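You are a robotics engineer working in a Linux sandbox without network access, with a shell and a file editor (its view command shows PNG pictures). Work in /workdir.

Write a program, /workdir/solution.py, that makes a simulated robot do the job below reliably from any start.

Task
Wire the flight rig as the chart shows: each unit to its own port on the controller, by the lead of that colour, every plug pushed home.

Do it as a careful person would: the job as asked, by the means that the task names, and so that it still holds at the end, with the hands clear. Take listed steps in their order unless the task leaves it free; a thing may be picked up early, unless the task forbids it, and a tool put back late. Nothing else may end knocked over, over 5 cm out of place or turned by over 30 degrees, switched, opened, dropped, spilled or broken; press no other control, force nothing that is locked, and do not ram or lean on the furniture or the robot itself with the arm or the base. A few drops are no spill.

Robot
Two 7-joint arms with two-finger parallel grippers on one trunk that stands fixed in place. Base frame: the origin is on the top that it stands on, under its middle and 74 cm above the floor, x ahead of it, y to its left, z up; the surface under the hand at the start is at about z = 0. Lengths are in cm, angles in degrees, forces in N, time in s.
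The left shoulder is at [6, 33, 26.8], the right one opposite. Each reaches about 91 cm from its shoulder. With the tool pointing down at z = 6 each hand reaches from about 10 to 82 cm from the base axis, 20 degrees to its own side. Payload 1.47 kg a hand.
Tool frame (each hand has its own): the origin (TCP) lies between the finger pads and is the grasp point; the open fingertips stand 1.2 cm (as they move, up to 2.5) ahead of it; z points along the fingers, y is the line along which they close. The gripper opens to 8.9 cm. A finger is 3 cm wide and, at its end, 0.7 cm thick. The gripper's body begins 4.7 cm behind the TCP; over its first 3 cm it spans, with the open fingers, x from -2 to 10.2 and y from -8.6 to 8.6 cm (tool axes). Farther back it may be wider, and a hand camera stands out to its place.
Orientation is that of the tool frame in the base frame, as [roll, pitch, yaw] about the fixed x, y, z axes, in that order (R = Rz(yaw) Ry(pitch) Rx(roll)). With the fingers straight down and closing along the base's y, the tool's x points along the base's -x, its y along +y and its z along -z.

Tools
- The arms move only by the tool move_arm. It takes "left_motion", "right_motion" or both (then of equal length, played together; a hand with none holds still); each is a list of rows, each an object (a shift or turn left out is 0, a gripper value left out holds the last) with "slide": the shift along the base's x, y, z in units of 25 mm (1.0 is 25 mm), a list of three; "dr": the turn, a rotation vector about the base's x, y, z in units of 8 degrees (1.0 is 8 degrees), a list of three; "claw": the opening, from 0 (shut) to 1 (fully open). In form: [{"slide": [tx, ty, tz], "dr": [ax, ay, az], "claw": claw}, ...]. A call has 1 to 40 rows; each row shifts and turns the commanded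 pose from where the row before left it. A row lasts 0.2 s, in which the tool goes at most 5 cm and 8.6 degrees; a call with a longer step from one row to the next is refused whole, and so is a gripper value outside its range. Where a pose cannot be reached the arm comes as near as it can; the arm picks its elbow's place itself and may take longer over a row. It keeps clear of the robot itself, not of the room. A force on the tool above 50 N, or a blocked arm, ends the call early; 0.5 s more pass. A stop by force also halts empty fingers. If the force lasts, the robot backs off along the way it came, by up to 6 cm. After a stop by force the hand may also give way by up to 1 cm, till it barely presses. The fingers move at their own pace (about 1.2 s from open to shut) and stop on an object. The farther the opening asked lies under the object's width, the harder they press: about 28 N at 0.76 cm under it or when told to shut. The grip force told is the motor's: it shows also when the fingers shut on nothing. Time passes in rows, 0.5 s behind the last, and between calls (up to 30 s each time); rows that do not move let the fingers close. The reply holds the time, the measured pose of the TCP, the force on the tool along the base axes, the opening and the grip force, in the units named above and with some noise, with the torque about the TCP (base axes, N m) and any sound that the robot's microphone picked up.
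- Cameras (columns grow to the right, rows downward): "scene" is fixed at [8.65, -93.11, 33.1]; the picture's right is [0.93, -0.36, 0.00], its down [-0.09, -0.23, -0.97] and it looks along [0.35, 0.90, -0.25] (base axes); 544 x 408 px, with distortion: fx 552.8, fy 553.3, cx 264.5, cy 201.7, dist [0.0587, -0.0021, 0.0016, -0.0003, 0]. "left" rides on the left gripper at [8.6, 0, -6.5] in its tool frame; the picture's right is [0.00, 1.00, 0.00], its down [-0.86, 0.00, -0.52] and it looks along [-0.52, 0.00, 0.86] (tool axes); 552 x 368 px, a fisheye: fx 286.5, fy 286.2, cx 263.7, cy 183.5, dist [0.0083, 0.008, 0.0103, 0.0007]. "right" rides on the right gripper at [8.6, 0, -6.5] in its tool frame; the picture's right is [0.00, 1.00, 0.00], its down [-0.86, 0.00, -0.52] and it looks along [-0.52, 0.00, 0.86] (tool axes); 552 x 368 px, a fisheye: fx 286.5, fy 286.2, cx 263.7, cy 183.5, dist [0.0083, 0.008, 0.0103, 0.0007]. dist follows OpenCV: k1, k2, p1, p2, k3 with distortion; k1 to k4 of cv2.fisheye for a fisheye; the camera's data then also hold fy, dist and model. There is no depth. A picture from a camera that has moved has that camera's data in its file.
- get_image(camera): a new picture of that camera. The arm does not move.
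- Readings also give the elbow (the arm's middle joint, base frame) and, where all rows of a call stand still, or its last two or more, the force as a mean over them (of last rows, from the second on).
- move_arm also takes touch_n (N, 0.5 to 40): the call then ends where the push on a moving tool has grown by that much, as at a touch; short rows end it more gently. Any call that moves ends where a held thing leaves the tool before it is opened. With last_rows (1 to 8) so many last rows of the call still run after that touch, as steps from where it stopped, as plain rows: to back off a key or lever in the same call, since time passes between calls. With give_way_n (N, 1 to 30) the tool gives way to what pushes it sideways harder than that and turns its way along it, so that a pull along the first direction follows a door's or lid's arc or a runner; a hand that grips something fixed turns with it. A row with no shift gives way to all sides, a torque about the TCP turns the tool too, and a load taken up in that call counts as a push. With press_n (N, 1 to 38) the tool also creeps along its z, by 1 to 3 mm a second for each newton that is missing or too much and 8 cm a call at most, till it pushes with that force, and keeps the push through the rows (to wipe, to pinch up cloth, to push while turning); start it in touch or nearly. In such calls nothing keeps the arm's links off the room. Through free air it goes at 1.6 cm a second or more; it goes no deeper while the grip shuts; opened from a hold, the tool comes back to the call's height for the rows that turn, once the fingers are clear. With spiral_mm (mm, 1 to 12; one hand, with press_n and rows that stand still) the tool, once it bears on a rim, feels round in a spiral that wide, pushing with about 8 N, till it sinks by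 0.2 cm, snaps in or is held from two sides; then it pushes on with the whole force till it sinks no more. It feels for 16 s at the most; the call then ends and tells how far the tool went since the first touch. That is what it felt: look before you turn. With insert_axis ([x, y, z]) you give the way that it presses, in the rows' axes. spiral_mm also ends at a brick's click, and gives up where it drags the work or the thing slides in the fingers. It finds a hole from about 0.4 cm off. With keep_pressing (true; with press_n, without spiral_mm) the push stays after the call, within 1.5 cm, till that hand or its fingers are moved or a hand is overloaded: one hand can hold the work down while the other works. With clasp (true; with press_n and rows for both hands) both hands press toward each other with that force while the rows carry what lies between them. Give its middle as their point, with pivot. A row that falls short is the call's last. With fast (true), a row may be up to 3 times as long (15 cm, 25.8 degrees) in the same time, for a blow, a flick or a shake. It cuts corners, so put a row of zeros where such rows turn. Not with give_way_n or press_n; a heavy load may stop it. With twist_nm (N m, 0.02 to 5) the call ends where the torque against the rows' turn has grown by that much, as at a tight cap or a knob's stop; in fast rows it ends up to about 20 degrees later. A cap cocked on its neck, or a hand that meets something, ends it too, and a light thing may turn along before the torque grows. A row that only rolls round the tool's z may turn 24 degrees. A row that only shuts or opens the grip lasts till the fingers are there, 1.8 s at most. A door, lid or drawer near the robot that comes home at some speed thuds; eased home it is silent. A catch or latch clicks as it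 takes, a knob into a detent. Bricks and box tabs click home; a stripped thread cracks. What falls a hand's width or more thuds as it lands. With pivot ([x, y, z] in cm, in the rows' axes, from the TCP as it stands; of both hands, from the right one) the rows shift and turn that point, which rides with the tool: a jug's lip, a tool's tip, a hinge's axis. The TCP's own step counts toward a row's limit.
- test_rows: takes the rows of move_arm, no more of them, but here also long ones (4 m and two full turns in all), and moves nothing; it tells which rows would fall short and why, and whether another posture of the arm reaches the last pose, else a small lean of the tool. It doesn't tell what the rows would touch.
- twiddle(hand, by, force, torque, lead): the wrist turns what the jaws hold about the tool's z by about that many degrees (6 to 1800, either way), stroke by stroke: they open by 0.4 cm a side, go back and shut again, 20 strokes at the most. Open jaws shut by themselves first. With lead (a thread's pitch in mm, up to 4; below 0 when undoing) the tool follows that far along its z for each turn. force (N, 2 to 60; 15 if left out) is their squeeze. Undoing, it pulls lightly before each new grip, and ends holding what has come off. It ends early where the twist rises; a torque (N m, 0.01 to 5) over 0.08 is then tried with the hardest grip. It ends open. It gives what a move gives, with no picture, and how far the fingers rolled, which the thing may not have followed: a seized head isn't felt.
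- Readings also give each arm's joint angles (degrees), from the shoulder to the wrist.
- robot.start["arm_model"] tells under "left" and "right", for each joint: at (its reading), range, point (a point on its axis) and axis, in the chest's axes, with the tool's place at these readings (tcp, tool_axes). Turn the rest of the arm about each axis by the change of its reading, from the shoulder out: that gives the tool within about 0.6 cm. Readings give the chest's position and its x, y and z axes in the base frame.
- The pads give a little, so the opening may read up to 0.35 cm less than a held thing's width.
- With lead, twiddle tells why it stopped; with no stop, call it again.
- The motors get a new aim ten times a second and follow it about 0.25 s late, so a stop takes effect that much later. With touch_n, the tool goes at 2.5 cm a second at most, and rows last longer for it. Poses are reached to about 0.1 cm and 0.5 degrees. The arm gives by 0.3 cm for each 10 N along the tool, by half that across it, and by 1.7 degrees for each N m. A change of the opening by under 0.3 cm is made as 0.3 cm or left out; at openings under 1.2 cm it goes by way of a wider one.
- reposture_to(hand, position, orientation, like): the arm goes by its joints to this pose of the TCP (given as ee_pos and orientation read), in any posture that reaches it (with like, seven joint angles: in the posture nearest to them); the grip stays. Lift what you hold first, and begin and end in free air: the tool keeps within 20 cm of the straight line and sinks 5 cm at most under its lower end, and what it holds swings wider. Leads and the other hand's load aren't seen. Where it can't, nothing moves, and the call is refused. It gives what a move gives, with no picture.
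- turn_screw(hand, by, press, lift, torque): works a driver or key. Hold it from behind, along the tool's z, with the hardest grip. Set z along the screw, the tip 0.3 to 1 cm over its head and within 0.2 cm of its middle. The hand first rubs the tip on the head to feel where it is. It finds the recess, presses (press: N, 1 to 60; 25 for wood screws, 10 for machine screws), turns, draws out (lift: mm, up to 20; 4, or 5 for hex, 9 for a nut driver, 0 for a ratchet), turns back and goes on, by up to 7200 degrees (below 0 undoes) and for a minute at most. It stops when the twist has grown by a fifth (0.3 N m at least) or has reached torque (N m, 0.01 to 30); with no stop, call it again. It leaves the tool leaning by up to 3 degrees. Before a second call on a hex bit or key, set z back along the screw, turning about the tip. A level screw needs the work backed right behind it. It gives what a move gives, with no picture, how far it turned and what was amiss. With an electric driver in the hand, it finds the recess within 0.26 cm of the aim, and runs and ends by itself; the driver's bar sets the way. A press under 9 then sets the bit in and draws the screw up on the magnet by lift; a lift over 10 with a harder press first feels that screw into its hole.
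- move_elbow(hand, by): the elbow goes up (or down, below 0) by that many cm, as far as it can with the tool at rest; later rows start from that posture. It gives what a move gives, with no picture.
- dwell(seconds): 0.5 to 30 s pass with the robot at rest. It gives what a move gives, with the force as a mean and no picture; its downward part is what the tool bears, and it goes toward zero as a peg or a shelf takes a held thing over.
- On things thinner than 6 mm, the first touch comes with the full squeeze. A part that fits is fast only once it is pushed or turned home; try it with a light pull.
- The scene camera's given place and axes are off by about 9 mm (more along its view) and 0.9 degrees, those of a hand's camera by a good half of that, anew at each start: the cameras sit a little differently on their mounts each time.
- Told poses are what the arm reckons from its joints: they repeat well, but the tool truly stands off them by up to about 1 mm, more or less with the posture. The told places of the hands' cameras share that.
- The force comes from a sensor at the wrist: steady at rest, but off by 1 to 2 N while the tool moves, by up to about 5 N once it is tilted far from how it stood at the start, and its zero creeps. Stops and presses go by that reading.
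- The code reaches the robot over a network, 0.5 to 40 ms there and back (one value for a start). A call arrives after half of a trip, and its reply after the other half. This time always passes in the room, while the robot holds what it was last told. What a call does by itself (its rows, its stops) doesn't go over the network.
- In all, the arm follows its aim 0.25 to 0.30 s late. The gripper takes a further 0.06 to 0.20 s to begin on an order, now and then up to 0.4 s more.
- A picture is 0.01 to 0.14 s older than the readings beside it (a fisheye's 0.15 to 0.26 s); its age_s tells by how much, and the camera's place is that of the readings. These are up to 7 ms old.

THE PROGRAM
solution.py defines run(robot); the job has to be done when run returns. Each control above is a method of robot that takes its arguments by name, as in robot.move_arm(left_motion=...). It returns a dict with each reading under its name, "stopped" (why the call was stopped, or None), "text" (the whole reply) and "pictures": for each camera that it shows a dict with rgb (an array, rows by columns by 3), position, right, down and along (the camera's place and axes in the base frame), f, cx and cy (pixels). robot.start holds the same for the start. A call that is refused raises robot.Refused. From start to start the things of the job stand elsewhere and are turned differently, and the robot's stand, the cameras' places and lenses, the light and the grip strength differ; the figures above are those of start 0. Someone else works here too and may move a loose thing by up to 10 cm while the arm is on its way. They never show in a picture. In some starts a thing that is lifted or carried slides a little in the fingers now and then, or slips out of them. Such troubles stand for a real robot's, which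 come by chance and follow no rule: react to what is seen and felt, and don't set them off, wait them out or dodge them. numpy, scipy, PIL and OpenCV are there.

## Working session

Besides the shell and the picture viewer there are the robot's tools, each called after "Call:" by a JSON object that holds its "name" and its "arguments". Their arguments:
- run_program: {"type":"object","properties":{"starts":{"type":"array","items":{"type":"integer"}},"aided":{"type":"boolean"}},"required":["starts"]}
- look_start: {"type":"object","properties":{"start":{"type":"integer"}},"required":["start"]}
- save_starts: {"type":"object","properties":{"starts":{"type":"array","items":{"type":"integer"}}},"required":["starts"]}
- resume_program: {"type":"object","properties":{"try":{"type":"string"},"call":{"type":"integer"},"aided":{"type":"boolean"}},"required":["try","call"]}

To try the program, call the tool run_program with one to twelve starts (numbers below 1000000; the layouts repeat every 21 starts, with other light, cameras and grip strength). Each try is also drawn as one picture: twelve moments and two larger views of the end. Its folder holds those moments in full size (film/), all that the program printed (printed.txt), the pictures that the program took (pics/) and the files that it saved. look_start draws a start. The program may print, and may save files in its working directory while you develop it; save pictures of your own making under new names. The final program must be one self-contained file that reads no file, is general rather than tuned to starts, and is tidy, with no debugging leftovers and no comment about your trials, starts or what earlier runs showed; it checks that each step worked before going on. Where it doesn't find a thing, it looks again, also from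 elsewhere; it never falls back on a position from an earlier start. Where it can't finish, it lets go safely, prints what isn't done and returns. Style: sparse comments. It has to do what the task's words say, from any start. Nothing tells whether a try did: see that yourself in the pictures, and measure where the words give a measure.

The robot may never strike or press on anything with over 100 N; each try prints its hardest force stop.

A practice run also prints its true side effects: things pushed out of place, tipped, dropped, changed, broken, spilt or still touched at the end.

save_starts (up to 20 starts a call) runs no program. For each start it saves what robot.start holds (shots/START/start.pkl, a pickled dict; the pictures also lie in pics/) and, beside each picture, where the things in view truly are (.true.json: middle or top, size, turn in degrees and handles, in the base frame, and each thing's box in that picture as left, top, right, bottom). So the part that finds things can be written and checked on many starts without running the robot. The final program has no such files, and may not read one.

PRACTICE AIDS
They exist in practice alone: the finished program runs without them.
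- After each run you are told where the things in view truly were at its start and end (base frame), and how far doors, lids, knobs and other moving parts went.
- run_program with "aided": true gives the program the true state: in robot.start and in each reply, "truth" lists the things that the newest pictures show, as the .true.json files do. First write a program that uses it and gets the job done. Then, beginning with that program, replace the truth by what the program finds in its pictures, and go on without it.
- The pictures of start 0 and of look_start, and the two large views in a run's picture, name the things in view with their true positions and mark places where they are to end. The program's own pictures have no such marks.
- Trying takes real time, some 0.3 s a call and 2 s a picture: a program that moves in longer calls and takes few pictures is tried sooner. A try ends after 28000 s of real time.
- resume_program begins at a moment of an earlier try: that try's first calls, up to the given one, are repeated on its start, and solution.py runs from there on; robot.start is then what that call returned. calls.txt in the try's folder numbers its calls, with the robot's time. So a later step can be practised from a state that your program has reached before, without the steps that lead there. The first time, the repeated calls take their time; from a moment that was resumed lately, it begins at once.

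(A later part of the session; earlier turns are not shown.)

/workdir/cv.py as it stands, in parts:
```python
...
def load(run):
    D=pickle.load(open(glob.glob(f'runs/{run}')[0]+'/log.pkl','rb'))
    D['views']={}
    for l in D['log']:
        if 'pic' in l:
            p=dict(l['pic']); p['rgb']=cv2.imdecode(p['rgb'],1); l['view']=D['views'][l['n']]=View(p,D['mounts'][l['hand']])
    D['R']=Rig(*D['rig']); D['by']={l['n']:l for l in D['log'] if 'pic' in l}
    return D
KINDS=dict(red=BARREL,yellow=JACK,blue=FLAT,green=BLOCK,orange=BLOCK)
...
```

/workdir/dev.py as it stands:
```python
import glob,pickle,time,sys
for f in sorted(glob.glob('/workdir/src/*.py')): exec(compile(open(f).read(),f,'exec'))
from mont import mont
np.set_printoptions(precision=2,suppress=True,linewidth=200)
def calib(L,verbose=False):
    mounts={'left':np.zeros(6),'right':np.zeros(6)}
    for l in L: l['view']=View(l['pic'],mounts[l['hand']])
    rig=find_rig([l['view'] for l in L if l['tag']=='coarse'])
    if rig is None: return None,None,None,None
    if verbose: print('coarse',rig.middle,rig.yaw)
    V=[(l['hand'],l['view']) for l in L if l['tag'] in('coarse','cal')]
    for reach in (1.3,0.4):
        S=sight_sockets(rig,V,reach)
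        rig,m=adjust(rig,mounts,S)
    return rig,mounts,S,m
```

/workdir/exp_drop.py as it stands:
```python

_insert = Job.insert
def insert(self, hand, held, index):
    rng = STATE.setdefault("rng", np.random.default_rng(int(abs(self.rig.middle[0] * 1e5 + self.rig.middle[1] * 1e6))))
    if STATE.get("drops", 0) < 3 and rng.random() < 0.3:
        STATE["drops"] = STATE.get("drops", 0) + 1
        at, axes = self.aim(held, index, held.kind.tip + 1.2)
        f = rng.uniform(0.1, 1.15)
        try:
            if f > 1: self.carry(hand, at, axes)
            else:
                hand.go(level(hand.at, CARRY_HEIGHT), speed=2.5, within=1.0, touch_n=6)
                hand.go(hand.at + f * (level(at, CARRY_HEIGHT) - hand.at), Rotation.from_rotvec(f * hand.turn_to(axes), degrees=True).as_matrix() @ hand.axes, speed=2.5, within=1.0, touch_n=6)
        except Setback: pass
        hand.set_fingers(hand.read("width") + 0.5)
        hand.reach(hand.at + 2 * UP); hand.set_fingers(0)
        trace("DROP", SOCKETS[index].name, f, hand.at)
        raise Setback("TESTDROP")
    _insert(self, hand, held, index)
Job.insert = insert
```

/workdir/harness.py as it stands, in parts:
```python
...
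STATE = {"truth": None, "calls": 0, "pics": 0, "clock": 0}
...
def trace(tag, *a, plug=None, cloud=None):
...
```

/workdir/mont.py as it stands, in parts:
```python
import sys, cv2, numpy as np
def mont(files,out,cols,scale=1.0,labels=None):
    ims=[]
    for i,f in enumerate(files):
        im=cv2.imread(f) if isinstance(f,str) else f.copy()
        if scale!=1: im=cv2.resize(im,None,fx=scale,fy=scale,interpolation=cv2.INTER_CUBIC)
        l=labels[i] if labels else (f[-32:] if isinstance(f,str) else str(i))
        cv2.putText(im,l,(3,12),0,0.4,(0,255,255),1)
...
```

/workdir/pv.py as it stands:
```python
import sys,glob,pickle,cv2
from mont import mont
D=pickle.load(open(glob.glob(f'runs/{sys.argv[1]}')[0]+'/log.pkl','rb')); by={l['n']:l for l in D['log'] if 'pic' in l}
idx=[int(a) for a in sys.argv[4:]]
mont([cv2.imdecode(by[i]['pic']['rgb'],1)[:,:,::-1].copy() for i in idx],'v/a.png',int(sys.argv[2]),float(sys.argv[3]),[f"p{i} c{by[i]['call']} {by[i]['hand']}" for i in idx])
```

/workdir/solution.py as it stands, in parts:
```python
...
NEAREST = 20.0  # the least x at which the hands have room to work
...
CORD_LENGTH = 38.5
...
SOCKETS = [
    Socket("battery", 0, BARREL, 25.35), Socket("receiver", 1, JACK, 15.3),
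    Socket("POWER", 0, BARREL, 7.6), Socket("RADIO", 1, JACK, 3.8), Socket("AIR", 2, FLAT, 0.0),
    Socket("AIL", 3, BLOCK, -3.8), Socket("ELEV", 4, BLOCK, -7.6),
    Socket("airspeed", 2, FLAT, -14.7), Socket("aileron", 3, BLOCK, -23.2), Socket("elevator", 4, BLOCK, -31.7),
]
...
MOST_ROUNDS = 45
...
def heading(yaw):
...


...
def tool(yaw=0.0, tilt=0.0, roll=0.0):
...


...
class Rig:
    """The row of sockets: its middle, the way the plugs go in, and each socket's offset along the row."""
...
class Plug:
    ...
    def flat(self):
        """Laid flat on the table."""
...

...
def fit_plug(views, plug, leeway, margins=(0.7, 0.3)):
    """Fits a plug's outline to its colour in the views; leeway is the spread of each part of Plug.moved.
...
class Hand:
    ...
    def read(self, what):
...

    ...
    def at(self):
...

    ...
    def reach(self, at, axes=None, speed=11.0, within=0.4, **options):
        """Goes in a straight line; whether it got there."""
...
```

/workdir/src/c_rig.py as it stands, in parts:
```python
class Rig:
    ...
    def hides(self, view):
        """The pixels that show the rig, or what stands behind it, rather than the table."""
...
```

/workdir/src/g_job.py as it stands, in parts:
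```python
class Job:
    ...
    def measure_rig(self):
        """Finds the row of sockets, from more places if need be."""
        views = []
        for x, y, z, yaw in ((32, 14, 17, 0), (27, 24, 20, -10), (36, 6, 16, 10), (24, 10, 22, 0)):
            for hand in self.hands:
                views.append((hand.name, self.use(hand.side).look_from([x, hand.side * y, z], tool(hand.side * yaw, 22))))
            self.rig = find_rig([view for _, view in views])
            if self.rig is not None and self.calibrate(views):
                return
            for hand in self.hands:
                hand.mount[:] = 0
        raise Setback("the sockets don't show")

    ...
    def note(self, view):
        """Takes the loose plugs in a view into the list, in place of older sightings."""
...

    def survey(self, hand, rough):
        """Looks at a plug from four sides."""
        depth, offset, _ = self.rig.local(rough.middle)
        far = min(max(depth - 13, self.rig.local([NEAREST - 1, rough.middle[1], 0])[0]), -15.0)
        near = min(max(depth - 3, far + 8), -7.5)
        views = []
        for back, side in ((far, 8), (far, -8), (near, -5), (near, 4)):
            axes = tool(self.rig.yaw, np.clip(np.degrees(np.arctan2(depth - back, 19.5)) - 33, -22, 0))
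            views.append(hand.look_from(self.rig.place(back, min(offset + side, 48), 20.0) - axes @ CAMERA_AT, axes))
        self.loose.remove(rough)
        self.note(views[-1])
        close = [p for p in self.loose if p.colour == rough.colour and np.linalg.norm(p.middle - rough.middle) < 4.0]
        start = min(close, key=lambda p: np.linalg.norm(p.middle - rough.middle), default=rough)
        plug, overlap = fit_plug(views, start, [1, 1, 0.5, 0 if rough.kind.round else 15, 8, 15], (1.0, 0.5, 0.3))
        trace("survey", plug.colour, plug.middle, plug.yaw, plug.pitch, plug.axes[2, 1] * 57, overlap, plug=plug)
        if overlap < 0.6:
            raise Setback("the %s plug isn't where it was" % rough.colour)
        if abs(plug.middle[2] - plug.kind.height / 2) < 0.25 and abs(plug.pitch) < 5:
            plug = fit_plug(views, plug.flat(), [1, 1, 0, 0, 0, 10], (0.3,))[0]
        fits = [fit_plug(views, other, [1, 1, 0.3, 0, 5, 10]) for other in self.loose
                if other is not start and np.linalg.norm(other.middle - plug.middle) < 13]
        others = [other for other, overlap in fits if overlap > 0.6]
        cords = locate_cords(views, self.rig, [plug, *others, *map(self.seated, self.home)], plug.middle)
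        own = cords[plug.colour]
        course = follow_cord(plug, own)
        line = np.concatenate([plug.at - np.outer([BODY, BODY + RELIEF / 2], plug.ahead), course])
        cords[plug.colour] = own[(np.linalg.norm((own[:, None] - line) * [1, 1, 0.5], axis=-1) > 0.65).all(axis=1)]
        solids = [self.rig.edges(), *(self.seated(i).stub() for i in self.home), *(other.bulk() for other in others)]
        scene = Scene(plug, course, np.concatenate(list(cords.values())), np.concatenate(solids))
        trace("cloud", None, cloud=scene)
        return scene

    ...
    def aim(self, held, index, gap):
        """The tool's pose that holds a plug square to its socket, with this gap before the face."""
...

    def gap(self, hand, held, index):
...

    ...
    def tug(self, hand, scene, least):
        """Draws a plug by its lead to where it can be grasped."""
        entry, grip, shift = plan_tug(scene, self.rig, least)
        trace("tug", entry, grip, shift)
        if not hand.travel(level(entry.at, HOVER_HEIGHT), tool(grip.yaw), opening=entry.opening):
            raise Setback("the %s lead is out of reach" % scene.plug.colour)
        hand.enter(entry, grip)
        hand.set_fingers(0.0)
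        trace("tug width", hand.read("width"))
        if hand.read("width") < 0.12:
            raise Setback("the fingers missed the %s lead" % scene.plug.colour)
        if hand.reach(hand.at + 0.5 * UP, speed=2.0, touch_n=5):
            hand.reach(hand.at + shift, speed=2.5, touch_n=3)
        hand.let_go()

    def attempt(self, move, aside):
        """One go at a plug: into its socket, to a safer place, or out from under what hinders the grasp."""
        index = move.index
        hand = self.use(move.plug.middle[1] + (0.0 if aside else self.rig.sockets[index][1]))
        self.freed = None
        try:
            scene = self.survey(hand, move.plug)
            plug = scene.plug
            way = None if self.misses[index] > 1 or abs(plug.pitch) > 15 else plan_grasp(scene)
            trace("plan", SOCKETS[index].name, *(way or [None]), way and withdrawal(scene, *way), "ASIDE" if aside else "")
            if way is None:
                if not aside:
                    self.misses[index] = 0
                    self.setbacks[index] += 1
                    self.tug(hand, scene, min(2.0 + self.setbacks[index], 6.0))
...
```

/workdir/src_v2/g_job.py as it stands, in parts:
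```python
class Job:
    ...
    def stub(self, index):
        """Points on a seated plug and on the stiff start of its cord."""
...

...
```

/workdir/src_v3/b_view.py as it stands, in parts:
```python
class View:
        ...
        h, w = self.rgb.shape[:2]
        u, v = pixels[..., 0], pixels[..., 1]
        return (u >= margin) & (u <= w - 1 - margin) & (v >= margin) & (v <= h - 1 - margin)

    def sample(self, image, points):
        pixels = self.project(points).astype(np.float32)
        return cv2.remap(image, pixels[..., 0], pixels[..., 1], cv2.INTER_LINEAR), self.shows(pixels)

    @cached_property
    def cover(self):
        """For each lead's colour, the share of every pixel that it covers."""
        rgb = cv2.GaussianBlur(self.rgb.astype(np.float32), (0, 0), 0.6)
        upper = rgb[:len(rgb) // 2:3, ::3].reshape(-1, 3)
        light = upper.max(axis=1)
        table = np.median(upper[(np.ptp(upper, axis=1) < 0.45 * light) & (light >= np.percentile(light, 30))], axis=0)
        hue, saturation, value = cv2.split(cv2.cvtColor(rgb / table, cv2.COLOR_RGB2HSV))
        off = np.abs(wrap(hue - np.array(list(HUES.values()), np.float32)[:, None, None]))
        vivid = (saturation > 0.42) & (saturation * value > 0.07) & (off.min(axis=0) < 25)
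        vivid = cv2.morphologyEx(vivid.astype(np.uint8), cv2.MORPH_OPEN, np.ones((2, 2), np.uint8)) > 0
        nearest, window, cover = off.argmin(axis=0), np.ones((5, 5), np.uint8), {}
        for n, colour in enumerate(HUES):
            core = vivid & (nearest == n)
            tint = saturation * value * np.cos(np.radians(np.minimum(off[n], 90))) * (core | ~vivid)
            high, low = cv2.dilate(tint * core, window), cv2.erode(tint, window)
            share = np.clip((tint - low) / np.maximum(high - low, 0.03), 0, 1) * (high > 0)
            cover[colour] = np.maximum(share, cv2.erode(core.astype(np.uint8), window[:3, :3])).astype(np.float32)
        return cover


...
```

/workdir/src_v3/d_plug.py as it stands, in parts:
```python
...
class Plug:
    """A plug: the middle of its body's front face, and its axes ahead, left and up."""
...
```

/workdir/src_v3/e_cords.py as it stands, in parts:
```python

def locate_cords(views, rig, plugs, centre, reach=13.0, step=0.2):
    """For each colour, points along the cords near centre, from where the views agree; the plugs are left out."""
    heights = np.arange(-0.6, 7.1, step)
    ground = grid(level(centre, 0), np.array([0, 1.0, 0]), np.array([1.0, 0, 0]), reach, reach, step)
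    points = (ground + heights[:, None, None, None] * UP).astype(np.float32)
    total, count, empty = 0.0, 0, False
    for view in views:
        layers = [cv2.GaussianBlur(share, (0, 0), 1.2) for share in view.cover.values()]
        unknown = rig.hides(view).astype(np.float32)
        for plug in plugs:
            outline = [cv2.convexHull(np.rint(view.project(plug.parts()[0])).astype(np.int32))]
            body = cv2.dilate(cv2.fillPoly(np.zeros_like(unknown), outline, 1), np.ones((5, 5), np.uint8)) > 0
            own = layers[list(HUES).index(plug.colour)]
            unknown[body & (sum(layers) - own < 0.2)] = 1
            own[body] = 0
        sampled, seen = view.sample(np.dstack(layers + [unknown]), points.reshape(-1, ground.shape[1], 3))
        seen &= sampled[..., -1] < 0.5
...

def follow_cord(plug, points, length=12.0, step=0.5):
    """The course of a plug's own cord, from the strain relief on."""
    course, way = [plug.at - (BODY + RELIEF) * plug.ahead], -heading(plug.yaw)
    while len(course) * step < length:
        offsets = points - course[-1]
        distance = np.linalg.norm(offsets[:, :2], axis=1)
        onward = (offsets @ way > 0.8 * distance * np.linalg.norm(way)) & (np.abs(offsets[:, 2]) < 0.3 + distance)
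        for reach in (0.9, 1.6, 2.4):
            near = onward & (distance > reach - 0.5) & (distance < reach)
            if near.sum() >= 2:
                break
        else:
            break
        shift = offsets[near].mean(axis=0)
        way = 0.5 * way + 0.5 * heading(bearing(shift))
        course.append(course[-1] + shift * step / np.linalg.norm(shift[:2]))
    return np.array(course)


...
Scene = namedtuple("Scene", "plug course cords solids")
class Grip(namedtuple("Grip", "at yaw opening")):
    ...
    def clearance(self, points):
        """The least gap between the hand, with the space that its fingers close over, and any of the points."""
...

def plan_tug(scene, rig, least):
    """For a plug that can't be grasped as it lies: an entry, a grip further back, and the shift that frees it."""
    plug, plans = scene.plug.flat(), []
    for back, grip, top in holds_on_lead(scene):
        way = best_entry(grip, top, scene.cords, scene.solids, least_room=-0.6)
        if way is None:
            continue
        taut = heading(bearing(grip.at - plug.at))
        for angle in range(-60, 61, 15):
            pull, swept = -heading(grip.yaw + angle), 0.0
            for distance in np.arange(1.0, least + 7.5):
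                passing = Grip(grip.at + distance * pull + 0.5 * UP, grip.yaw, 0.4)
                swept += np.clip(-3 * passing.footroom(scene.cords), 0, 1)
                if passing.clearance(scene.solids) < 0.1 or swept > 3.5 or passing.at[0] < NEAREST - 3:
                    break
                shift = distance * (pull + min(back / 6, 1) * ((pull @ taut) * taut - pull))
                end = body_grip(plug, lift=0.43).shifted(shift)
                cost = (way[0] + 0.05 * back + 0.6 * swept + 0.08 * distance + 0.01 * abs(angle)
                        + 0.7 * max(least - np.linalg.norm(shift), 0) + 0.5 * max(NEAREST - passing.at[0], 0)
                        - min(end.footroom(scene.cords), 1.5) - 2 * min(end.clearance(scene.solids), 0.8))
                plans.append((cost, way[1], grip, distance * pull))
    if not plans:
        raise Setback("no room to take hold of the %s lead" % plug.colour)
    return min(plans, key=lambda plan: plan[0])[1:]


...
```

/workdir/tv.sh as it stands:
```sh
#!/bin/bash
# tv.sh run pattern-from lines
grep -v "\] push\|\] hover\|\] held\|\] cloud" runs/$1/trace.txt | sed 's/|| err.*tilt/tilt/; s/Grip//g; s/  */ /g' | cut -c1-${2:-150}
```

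```bash
cd /workdir && python3 cv.py 018_start66:102,107,129 && cp v/a.png v/b.png && python3 pv.py 018_start66 2 1.0 126 129 && python3 - <<'EOF'
import cv2,numpy as np
a=cv2.imread('/workdir/v/a.png');b=cv2.imread('/workdir/v/b.png')
w=max(a.shape[1],b.shape[1]); p=lambda x:cv2.copyMakeBorder(x,0,0,0,w-x.shape[1],0)
cv2.imwrite('/workdir/v/a.png',np.vstack([p(a),p(b)]))
EOF
```

```text
(no output)
```

View /workdir/v/a.png

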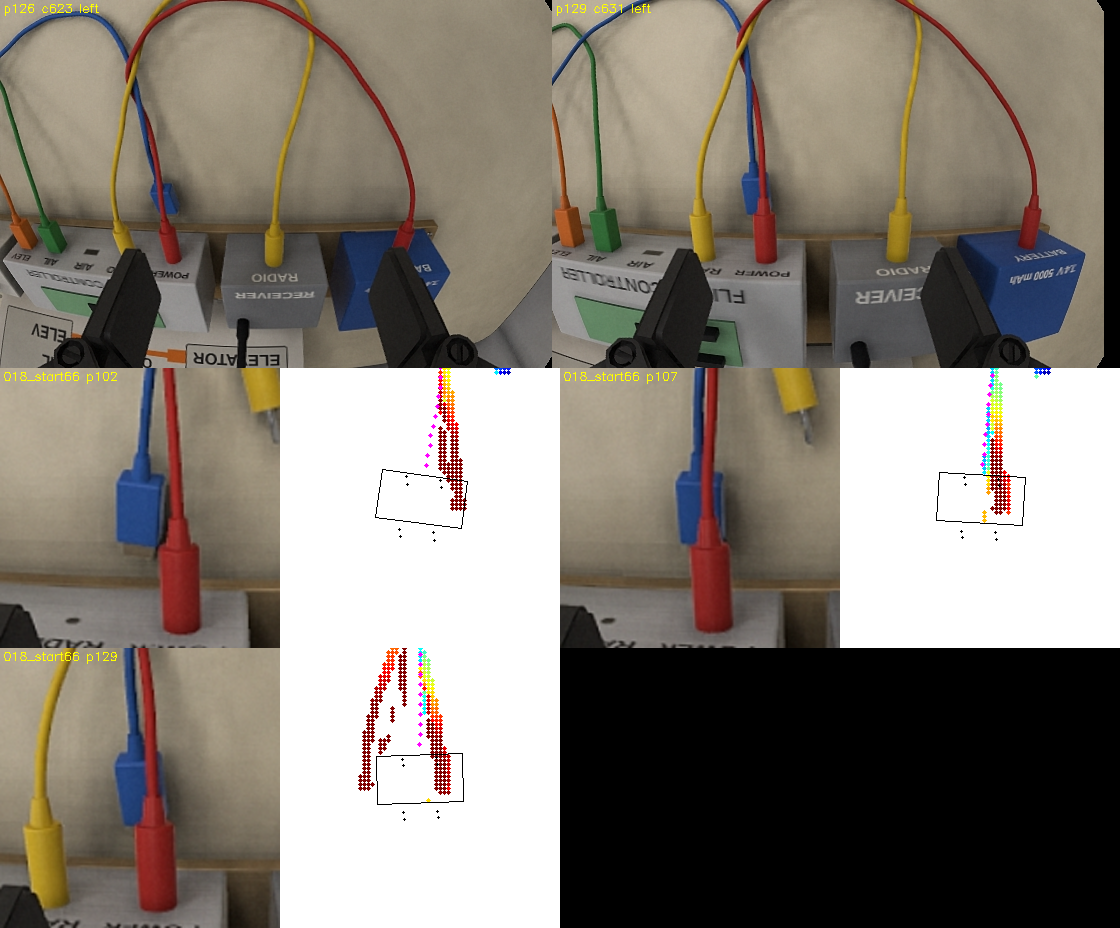

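```bash
cd /workdir && python3 - <<'EOF'
s=open('src/g_job.py').read()
s=s.replace('''    def survey(self, hand, rough):
        """Looks at a plug from four sides."""''','''    def survey(self, hand, rough, wide):
        """Looks at a plug from four sides; if wide, also further back along its lead."""''')
s=s.replace('''        views = []
        for back, side in ((far, 8), (far, -8), (near, -5), (near, 4)):
            axes = tool(self.rig.yaw, np.clip(np.degrees(np.arctan2(depth - back, 19.5)) - 33, -22, 0))
''','''        stands = [(far, 8, depth), (far, -8, depth), (near, -5, depth), (near, 4, depth)]
        views = []
        for back, side, target in wide * [(far - 3, -9, far), (far + 4, 0, far), (far - 3, 9, far)] + stands:
            axes = tool(self.rig.yaw, np.clip(np.degrees(np.arctan2(target - back, 19.5)) - 33, -22, 0))
''')
s=s.replace('''        cords = locate_cords(views, self.rig, [plug, *others, *map(self.seated, self.home)], plug.middle)
        own = cords[plug.colour]
        course = follow_cord(plug, own)
''','''        centre, reach = (plug.middle - 8 * heading(plug.yaw), 18.0) if wide else (plug.middle, 13.0)
        cords = locate_cords(views, self.rig, [plug, *others, *map(self.seated, self.home)], centre, reach)
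        own = cords[plug.colour]
        course = follow_cord(plug, own, 24.0 if wide else 12.0)
''')
s=s.replace("scene = self.survey(hand, move.plug)","scene = self.survey(hand, move.plug, wide=self.setbacks[index] > 1)")
s=s.replace('''        entry, grip, shift = plan_tug(scene, self.rig, least)''','''        anchors = [plug.stub()[-1] for plug in map(self.seated, self.home) if plug.colour == scene.plug.colour]
        entry, grip, shift = plan_tug(scene, anchors, least)''')
open('src/g_job.py','w').write(s)
s=open('src/e_cords.py').read()
s=s.replace("centre, reach=13.0, step=0.2","centre, reach, step=0.2").replace("def follow_cord(plug, points, length=12.0, step=0.5)","def follow_cord(plug, points, length, step=0.5)")
s=s.replace('''def plan_tug(scene, rig, least):
    """For a plug that can't be grasped as it lies: an entry, a grip further back, and the shift that frees it."""''','''def plan_tug(scene, anchors, least):
    """For a plug that can't be grasped as it lies: an entry, a grip further back, and the shift that frees it.

    The cord has to stay slack toward the anchors, where its other end is fast.
    """''')
s=s.replace('''                if passing.clearance(scene.solids) < 0.1 or swept > 3.5 or passing.at[0] < NEAREST - 3:
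                    break
''','''                strained = any(np.linalg.norm(passing.at - anchor) > CORD_LENGTH - back - 3 for anchor in anchors)
                if strained or swept > 3.5 or passing.at[0] < NEAREST - 3 or passing.clearance(scene.solids) < 0.1:
                    break
''')
s=s.replace("for reach in (0.9, 1.6, 2.4):","for reach in (0.9, 1.6, 2.4, 3.2):")
open('src/e_cords.py','w').write(s)
EOF
cat > mkres.py <<'EOF'
"""mkres.py run open-socket-indices...: solution.py that goes on from a resumed moment"""
import sys,pickle,glob
D=pickle.load(open(f'runs/{sys.argv[1]}/log.pkl','rb')); op=[int(a) for a in sys.argv[2:]]
src=''.join(open(f).read() for f in sorted(glob.glob('src/*.py')))+open('harness.py').read()
src+=f'''
def _measure(self):
    self.rig = Rig({D['rig'][0].tolist()}, {D['rig'][1]}, {D['rig'][2].tolist()})
    for h in self.hands: h.mount[:] = { {k:v.tolist() for k,v in D['mounts'].items()} }[h.name]
    self.home = set(range(10)) - set({op})
def _chart(self):
    self.colours = ["red", "yellow", "blue", "green", "orange"]; self.kinds = {{self.colours[s.row]: s.kind for s in SOCKETS}}
Job.measure_rig = _measure; Job.read_chart = _chart; MOST_ROUNDS = 6 + 2 * len({op})
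'''
open('solution.py','w').write(src)
EOF
python3 mkres.py 018_start66 4
```

```text
(no output)
```

Call:
{"name": "resume_program", "arguments": {"try": "018_start66", "call": 621, "aided": true}}

```text
start 66: the program ran to its end; ended at 1233 s after 215 calls; force stops 0; side effects: none; picture: runs/019_start66/film.png
truly, at the start (base frame, cm): red rig lead middle [29.7, 35.2, 0.2]; red plug middle [41.7, 39.9, 0.7], turned -94.0 degrees; red plug middle [41.0, 28.9, 0.7], turned -94.0 degrees; yellow rig lead middle [23.1, 15.5, 0.2]; yellow plug middle [34.2, 21.5, 0.7], turned -84.0 degrees; yellow plug middle [35.7, 11.7, 0.7], turned -88.0 degrees; blue rig lead middle [25.9, 12.9, 0.3]; blue plug middle [36.3, 5.4, 0.6], turned -100.0 degrees; blue plug middle [38.5, 16.1, 0.6], turned -100.0 degrees; green rig lead middle [20.5, -6.3, 0.2]; green plug middle [31.9, -12.7, 0.7], turned -95.0 degrees; green plug middle [32.8, -1.8, 0.7], turned -95.0 degrees; orange rig lead middle [25.5, -39.3, 0.2]; orange plug middle [38.5, -41.4, 0.7], turned -74.0 degrees; orange plug middle [35.5, -30.8, 0.7], turned -74.0 degrees; wiring chart middle [64.3, -1.0, 13.3], turned -89.0 degrees
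truly, at the end (base frame, cm): red rig lead middle [32.1, 15.4, 2.3]; red plug middle [42.6, 26.5, 4.5], turned -90.0 degrees; red plug middle [42.6, 8.8, 4.4], turned -91.0 degrees; yellow rig lead middle [31.4, 12.4, 2.0]; yellow plug middle [42.9, 16.5, 4.5], turned -90.0 degrees; yellow plug middle [42.9, 5.0, 4.5], turned -90.0 degrees; blue rig lead middle [31.2, -2.1, 1.7]; blue plug middle [42.6, -13.5, 4.5], turned -90.0 degrees; blue plug middle [40.8, 7.7, 0.9], turned -89.0 degrees; green rig lead middle [31.8, -12.6, 2.0]; green plug middle [42.8, -22.0, 4.5], turned -90.0 degrees; green plug middle [42.8, -2.6, 4.5], turned -90.0 degrees; orange rig lead middle [32.3, -18.4, 2.4]; orange plug middle [42.8, -30.5, 4.4], turned -90.0 degrees; orange plug middle [42.8, -6.4, 4.5], turned -90.0 degrees
Not wired: AIR
no room to take hold of the blue lead | no room to take hold of the blue lead | no room to take hold of the blue lead | no room to take hold of the blue lead | no room to take hold of the blue lead | no room to take hold of the blue lead | no room to take hold of the blue lead | no room to take hold of the blue lead
asides 0, pops 0, tugs 0, slides 0, home 9, setbacks 16, calls 215, pics 65, cpu 25, wall 244
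```

```bash
cd /workdir && ./tv.sh 019_start66 170 | head -14; cat > big.py <<'EOF'
"""big.py run n: the whole cloud of a survey"""
from cv import *
def scene_of(D,n):
    l=[l for l in D['log'] if 'cloud' in l and l['pics']==n][0]
    (c,at,ax),course,obs=l['cloud']; return Scene(Plug(c,KINDS[c],at,ax),course,obs.astype(float),l['solids'].astype(float))
if __name__=='__main__':
    D=load(sys.argv[1]); n=int(sys.argv[2]); sc=scene_of(D,n); c=sc.plug.middle-[9,0,0]
    b=np.full((560,560,3),255,np.uint8); f=lambda p:tuple(np.round((np.array(p)-c)[[1,0]]*15+280).astype(int).tolist())
    for p in sc.cords[np.argsort(sc.cords[:,2])]: cv2.circle(b,f(p),2,cv2.applyColorMap(np.uint8([[min(255,p[2]*60)]]),cv2.COLORMAP_JET)[0,0].tolist(),-1)
    for p in sc.course: cv2.circle(b,f(p),2,(255,0,255),-1)
    for p in sc.solids: cv2.circle(b,f(p),1,(0,0,0),-1)
    a=np.vstack([cv2.resize(D['views'][k].rgb[:,:,::-1],(420,280)) for k in (n-int(sys.argv[3]),n)])
    cv2.imwrite('v/a.png',np.hstack([a,b])); print(len(sc.course),sc.course[::3])
EOF
python3 big.py 019_start66 $(grep survey runs/019_start66/trace.txt | sed -n 2p | sed 's/.* p\([0-9]*\)\].*/\1/') 6
```

```text
[c3 p1] order ['AIR'] [6.]
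[c13 p5] survey blue [40.95 7.75 0.95] 1.38 -18.18 -4.04 0.87 tilt 73
[c13 p5] plan AIR None None 
[c13 p5] setback no room to take hold of the blue lead
[c17 p6] order ['AIR'] [6.]
[c40 p13] survey blue [41.02 7.75 0.9 ] 1.54 -19.89 2.33 0.82 tilt 73
[c40 p13] plan AIR None None 
[c40 p13] setback no room to take hold of the blue lead
[c44 p14] order ['AIR'] [6.]
[c67 p21] survey blue [40.98 7.75 0.94] 1.52 -20.03 1.63 0.83 tilt 73
[c67 p21] plan AIR None None 
[c67 p21] setback no room to take hold of the blue lead
[c71 p22] order ['AIR'] [6.]
[c94 p29] survey blue [41. 7.74 0.9 ] 1.49 -19.94 2.38 0.82 tilt 73
1 [[38.86  7.7   1.68]]
```

View /workdir/v/a.png

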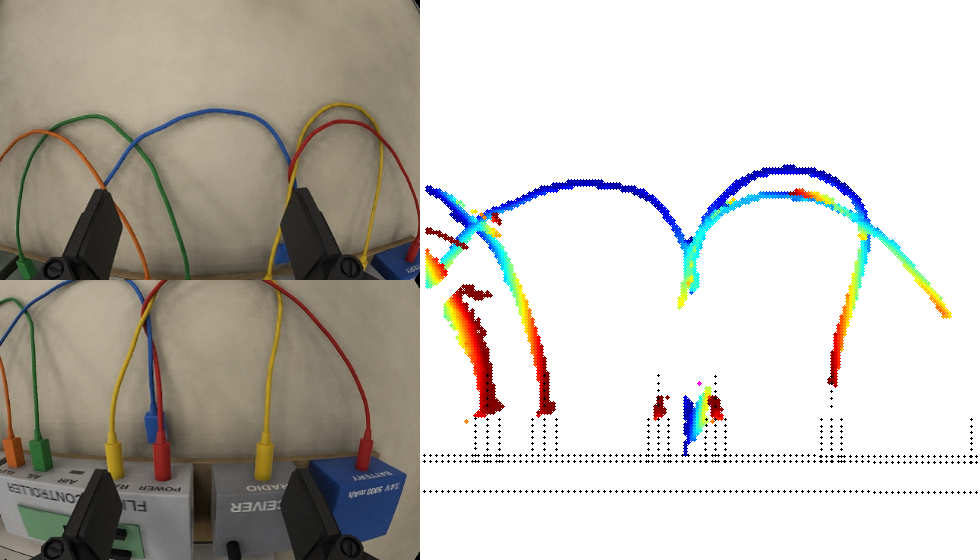

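```bash
cd /workdir && python3 - <<'EOF'
s=open('src/b_view.py').read()
s=s.replace('''    @cached_property
    def cover(self):
        """For each lead's colour, the share of every pixel that it covers."""
        rgb =''','''    @cached_property
    def hsv(self):
        """Hue, saturation and value, with the table taken for white."""
        rgb =''')
s=s.replace('''        hue, saturation, value = cv2.split(cv2.cvtColor(rgb / table, cv2.COLOR_RGB2HSV))
''','''        return cv2.split(cv2.cvtColor(rgb / table, cv2.COLOR_RGB2HSV))

    @cached_property
    def fingers(self):
        """The pixels that the black fingers take up."""
        _, saturation, value = self.hsv
        dark = ndimage.binary_opening((value < 0.4) & (saturation * value < 0.1), iterations=3)
        return ndimage.binary_dilation(dark, iterations=5)

    @cached_property
    def cover(self):
        """For each lead's colour, the share of every pixel that it covers."""
        hue, saturation, value = self.hsv
''')
open('src/b_view.py','w').write(s)
s=open('src/e_cords.py').read()
s=s.replace("unknown = rig.hides(view).astype(np.float32)","unknown = (rig.hides(view) | view.fingers).astype(np.float32)")
open('src/e_cords.py','w').write(s)
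EOF
cat > t17.py <<'EOF'
from cv import *
ims=[]
for run in sorted(glob.glob('runs/01[568]_*'))[::2][:15]:
    D=load(run.split('/')[1]); n=[l['pics'] for l in D['log'] if 'cloud' in l][-1]; v=D['views'][n-1]
    a=v.rgb.copy(); m=v.fingers; a[m&~ndimage.binary_erosion(m,iterations=2)]=(255,0,255); ims.append(a)
mont(ims,'v/a.png',5,0.45,None)
EOF
python3 t17.py
```

```text
Traceback (most recent call last):
  File "/workdir/t17.py", line 4, in <module>
    D=load(run.split('/')[1]); n=[l['pics'] for l in D['log'] if 'cloud' in l][-1]; v=D['views'][n-1]
                                 ~~~~~~~~~~~~~~~~~~~~~~~~~~~~~~~~~~~~~~~~~~~~~^^^^
IndexError: list index out of range
```

View /workdir/v/a.png

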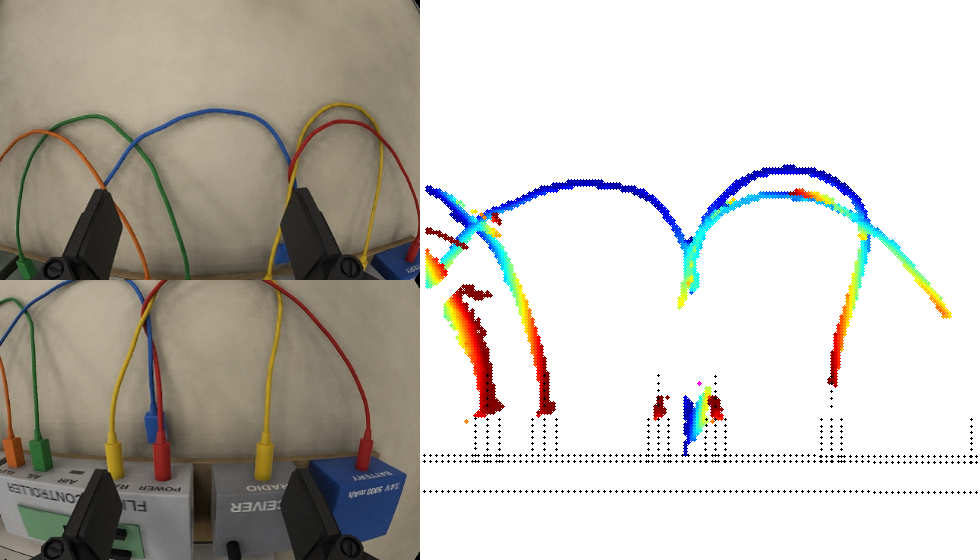

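```bash
cd /workdir && sed -i "s/runs\/01\[568\]_\*'))\[::2\]/runs\/01[568]_*'))[1::2]/" t17.py && python3 t17.py
```

```text
(no output)
```

View /workdir/v/a.png

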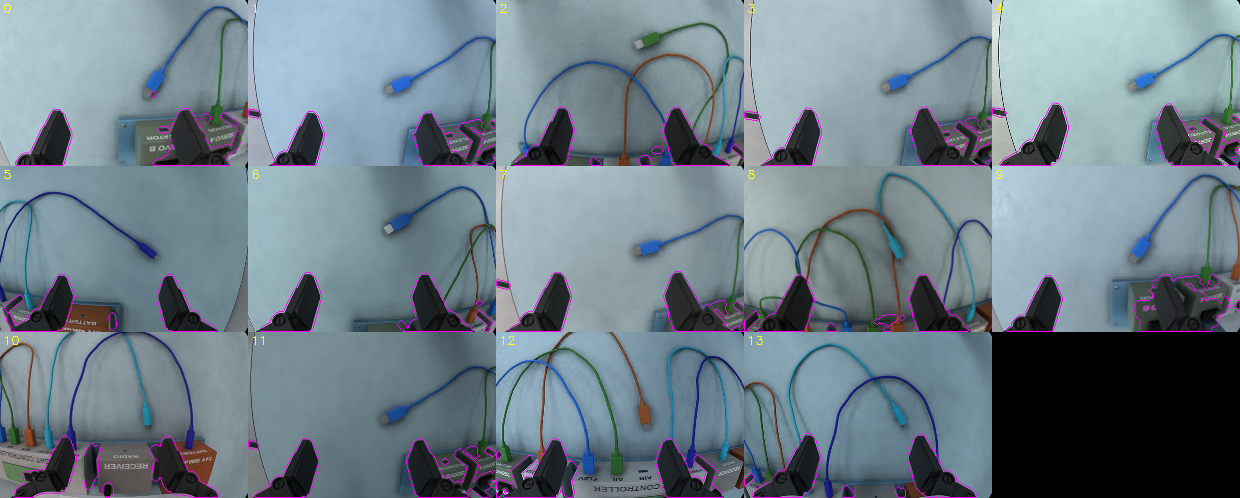

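```bash
cd /workdir && python3 mkres.py 018_start66 4
```

```text
(no output)
```

Call:
{"name": "resume_program", "arguments": {"try": "018_start66", "call": 621, "aided": true}}

```text
start 66: the program ran to its end; ended at 1208 s after 163 calls; force stops 0; side effects: none; picture: runs/020_start66/film.png
truly, at the start (base frame, cm): red rig lead middle [29.7, 35.2, 0.2]; red plug middle [41.7, 39.9, 0.7], turned -94.0 degrees; red plug middle [41.0, 28.9, 0.7], turned -94.0 degrees; yellow rig lead middle [23.1, 15.5, 0.2]; yellow plug middle [34.2, 21.5, 0.7], turned -84.0 degrees; yellow plug middle [35.7, 11.7, 0.7], turned -88.0 degrees; blue rig lead middle [25.9, 12.9, 0.3]; blue plug middle [36.3, 5.4, 0.6], turned -100.0 degrees; blue plug middle [38.5, 16.1, 0.6], turned -100.0 degrees; green rig lead middle [20.5, -6.3, 0.2]; green plug middle [31.9, -12.7, 0.7], turned -95.0 degrees; green plug middle [32.8, -1.8, 0.7], turned -95.0 degrees; orange rig lead middle [25.5, -39.3, 0.2]; orange plug middle [38.5, -41.4, 0.7], turned -74.0 degrees; orange plug middle [35.5, -30.8, 0.7], turned -74.0 degrees; wiring chart middle [64.3, -1.0, 13.3], turned -89.0 degrees
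truly, at the end (base frame, cm): red rig lead middle [32.1, 15.3, 2.3]; red plug middle [42.6, 26.5, 4.5], turned -90.0 degrees; red plug middle [42.6, 8.7, 4.4], turned -88.0 degrees; yellow rig lead middle [31.3, 11.9, 2.0]; yellow plug middle [42.9, 16.5, 4.5], turned -90.0 degrees; yellow plug middle [42.9, 5.0, 4.5], turned -90.0 degrees; blue rig lead middle [31.4, -6.9, 2.1]; blue plug middle [42.6, -13.5, 4.5], turned -90.0 degrees; blue plug middle [42.6, 1.2, 4.5], turned -90.0 degrees; green rig lead middle [31.7, -12.3, 2.1]; green plug middle [42.8, -22.0, 4.5], turned -90.0 degrees; green plug middle [42.8, -2.6, 4.5], turned -90.0 degrees; orange rig lead middle [32.3, -18.3, 2.4]; orange plug middle [42.8, -30.5, 4.5], turned -91.0 degrees; orange plug middle [42.8, -6.4, 4.5], turned -90.0 degrees
All ten plugs are home.
no room to take hold of the blue lead
asides 0, pops 0, tugs 2, slides 1, home 10, setbacks 4, calls 163, pics 37, cpu 15, wall 235
```

```bash
cd /workdir && ./tv.sh 020_start66 170 | head -40
```

```text
[c3 p1] order ['AIR'] [6.]
[c13 p5] survey blue [40.97 7.75 0.97] 1.46 -18.22 -2.04 0.86 tilt 73
[c13 p5] plan AIR None None 
[c13 p5] setback no room to take hold of the blue lead
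[c17 p6] order ['AIR'] [6.]
[c40 p13] survey blue [41. 7.75 0.9 ] 1.51 -20.40 1.97 0.82 tilt 73
[c40 p13] plan AIR None None 
[c40 p13] tug ([27.45 5.37 2.61] 40 1.3) ([27.45 5.37 2.61] 40 1.3) [-4.63 -3.82 -0. ]
[c47 p13] tug width 0.32
[c54 p14] order ['AIR'] [0.42]
[c77 p21] survey blue [36.05 6.58 0.74] -5.43 -12.48 1.68 0.79 tilt 81
[c77 p21] plan AIR None None 
[c77 p21] tug ([22.44 -1.85 2.61] 93 1.3) ([22.44 -1.85 2.61] 93 1.3) [ -2.55 -11.73 -0. ]
[c85 p21] tug width 0.32
[c92 p22] order ['AIR'] [0.11]
[c115 p29] survey blue [27.27 2.63 0.48] 62.16 -4.02 -6.58 0.76 tilt 90
[c115 p29] plan AIR ([27.91 1.73 3.79] 63 0.0) ([27.02 2.18 2.66] 63 2.7) 0.00 
[c129 p31] slid [0.03 0.03 0. ] -0.19 0.95 tilt 90
[c130 p31] grip 1.68 27.80 [ 0.04 0.04 -0.06]
[c151 p33] seat AIR 0.07 0.94 tilt 90
[c153 p34] seat battery -0.01 0.91 tilt 90
[c153 p34] seat receiver 0.04 0.93 tilt 90
[c155 p35] seat POWER -0.01 0.93 tilt 92
[c155 p35] seat RADIO 0.03 0.93 tilt 90
[c155 p35] seat AIR 0.04 0.91 tilt 90
[c158 p36] seat AIL 0.09 0.85 tilt 90
[c158 p36] seat ELEV 0.00 0.92 tilt 90
[c158 p36] seat airspeed 0.08 0.90 tilt 90
[c160 p37] seat aileron 0.12 0.88 tilt 90
[c160 p37] seat elevator 0.03 0.92 tilt 91
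```

```bash
cd /workdir && python3 - <<'EOF'
s=open('src/g_job.py').read()
s=s.replace('''        self.loose.remove(rough)
        self.note(views[-1])''','''        self.loose.remove(rough)
        self.note(views[-1])
        sides = views[-len(stands):]''')
s=s.replace("fit_plug(views, start,","fit_plug(sides, start,").replace("fit_plug(views, plug.flat(),","fit_plug(sides, plug.flat(),").replace("fit_plug(views, other,","fit_plug(sides, other,")
open('src/g_job.py','w').write(s)
s=open('exp_drop.py').read()
s=s.replace("rng.uniform(0.1, 1.15)","rng.uniform(0.3, 1.5)").replace('rng.random() < 0.3','rng.random() < 0.12 + 0.04 * len(self.home)')
s+='''
_push = Job.push
def push(self, hand, held, index):
    if not STATE.get("half") and STATE["rng"].random() < 0.15:
        STATE["half"] = 1
        hand.reach(self.aim(held, index, 0.5)[0], speed=1.0, touch_n=6); trace("setback", "TESTHALF", self.gap(hand, held, index))
        return True
    return _push(self, hand, held, index)
Job.push = push
'''
open('exp_drop.py','w').write(s)
EOF
cat src/*.py harness.py exp_drop.py > solution.py
```

```text
(no output)
```

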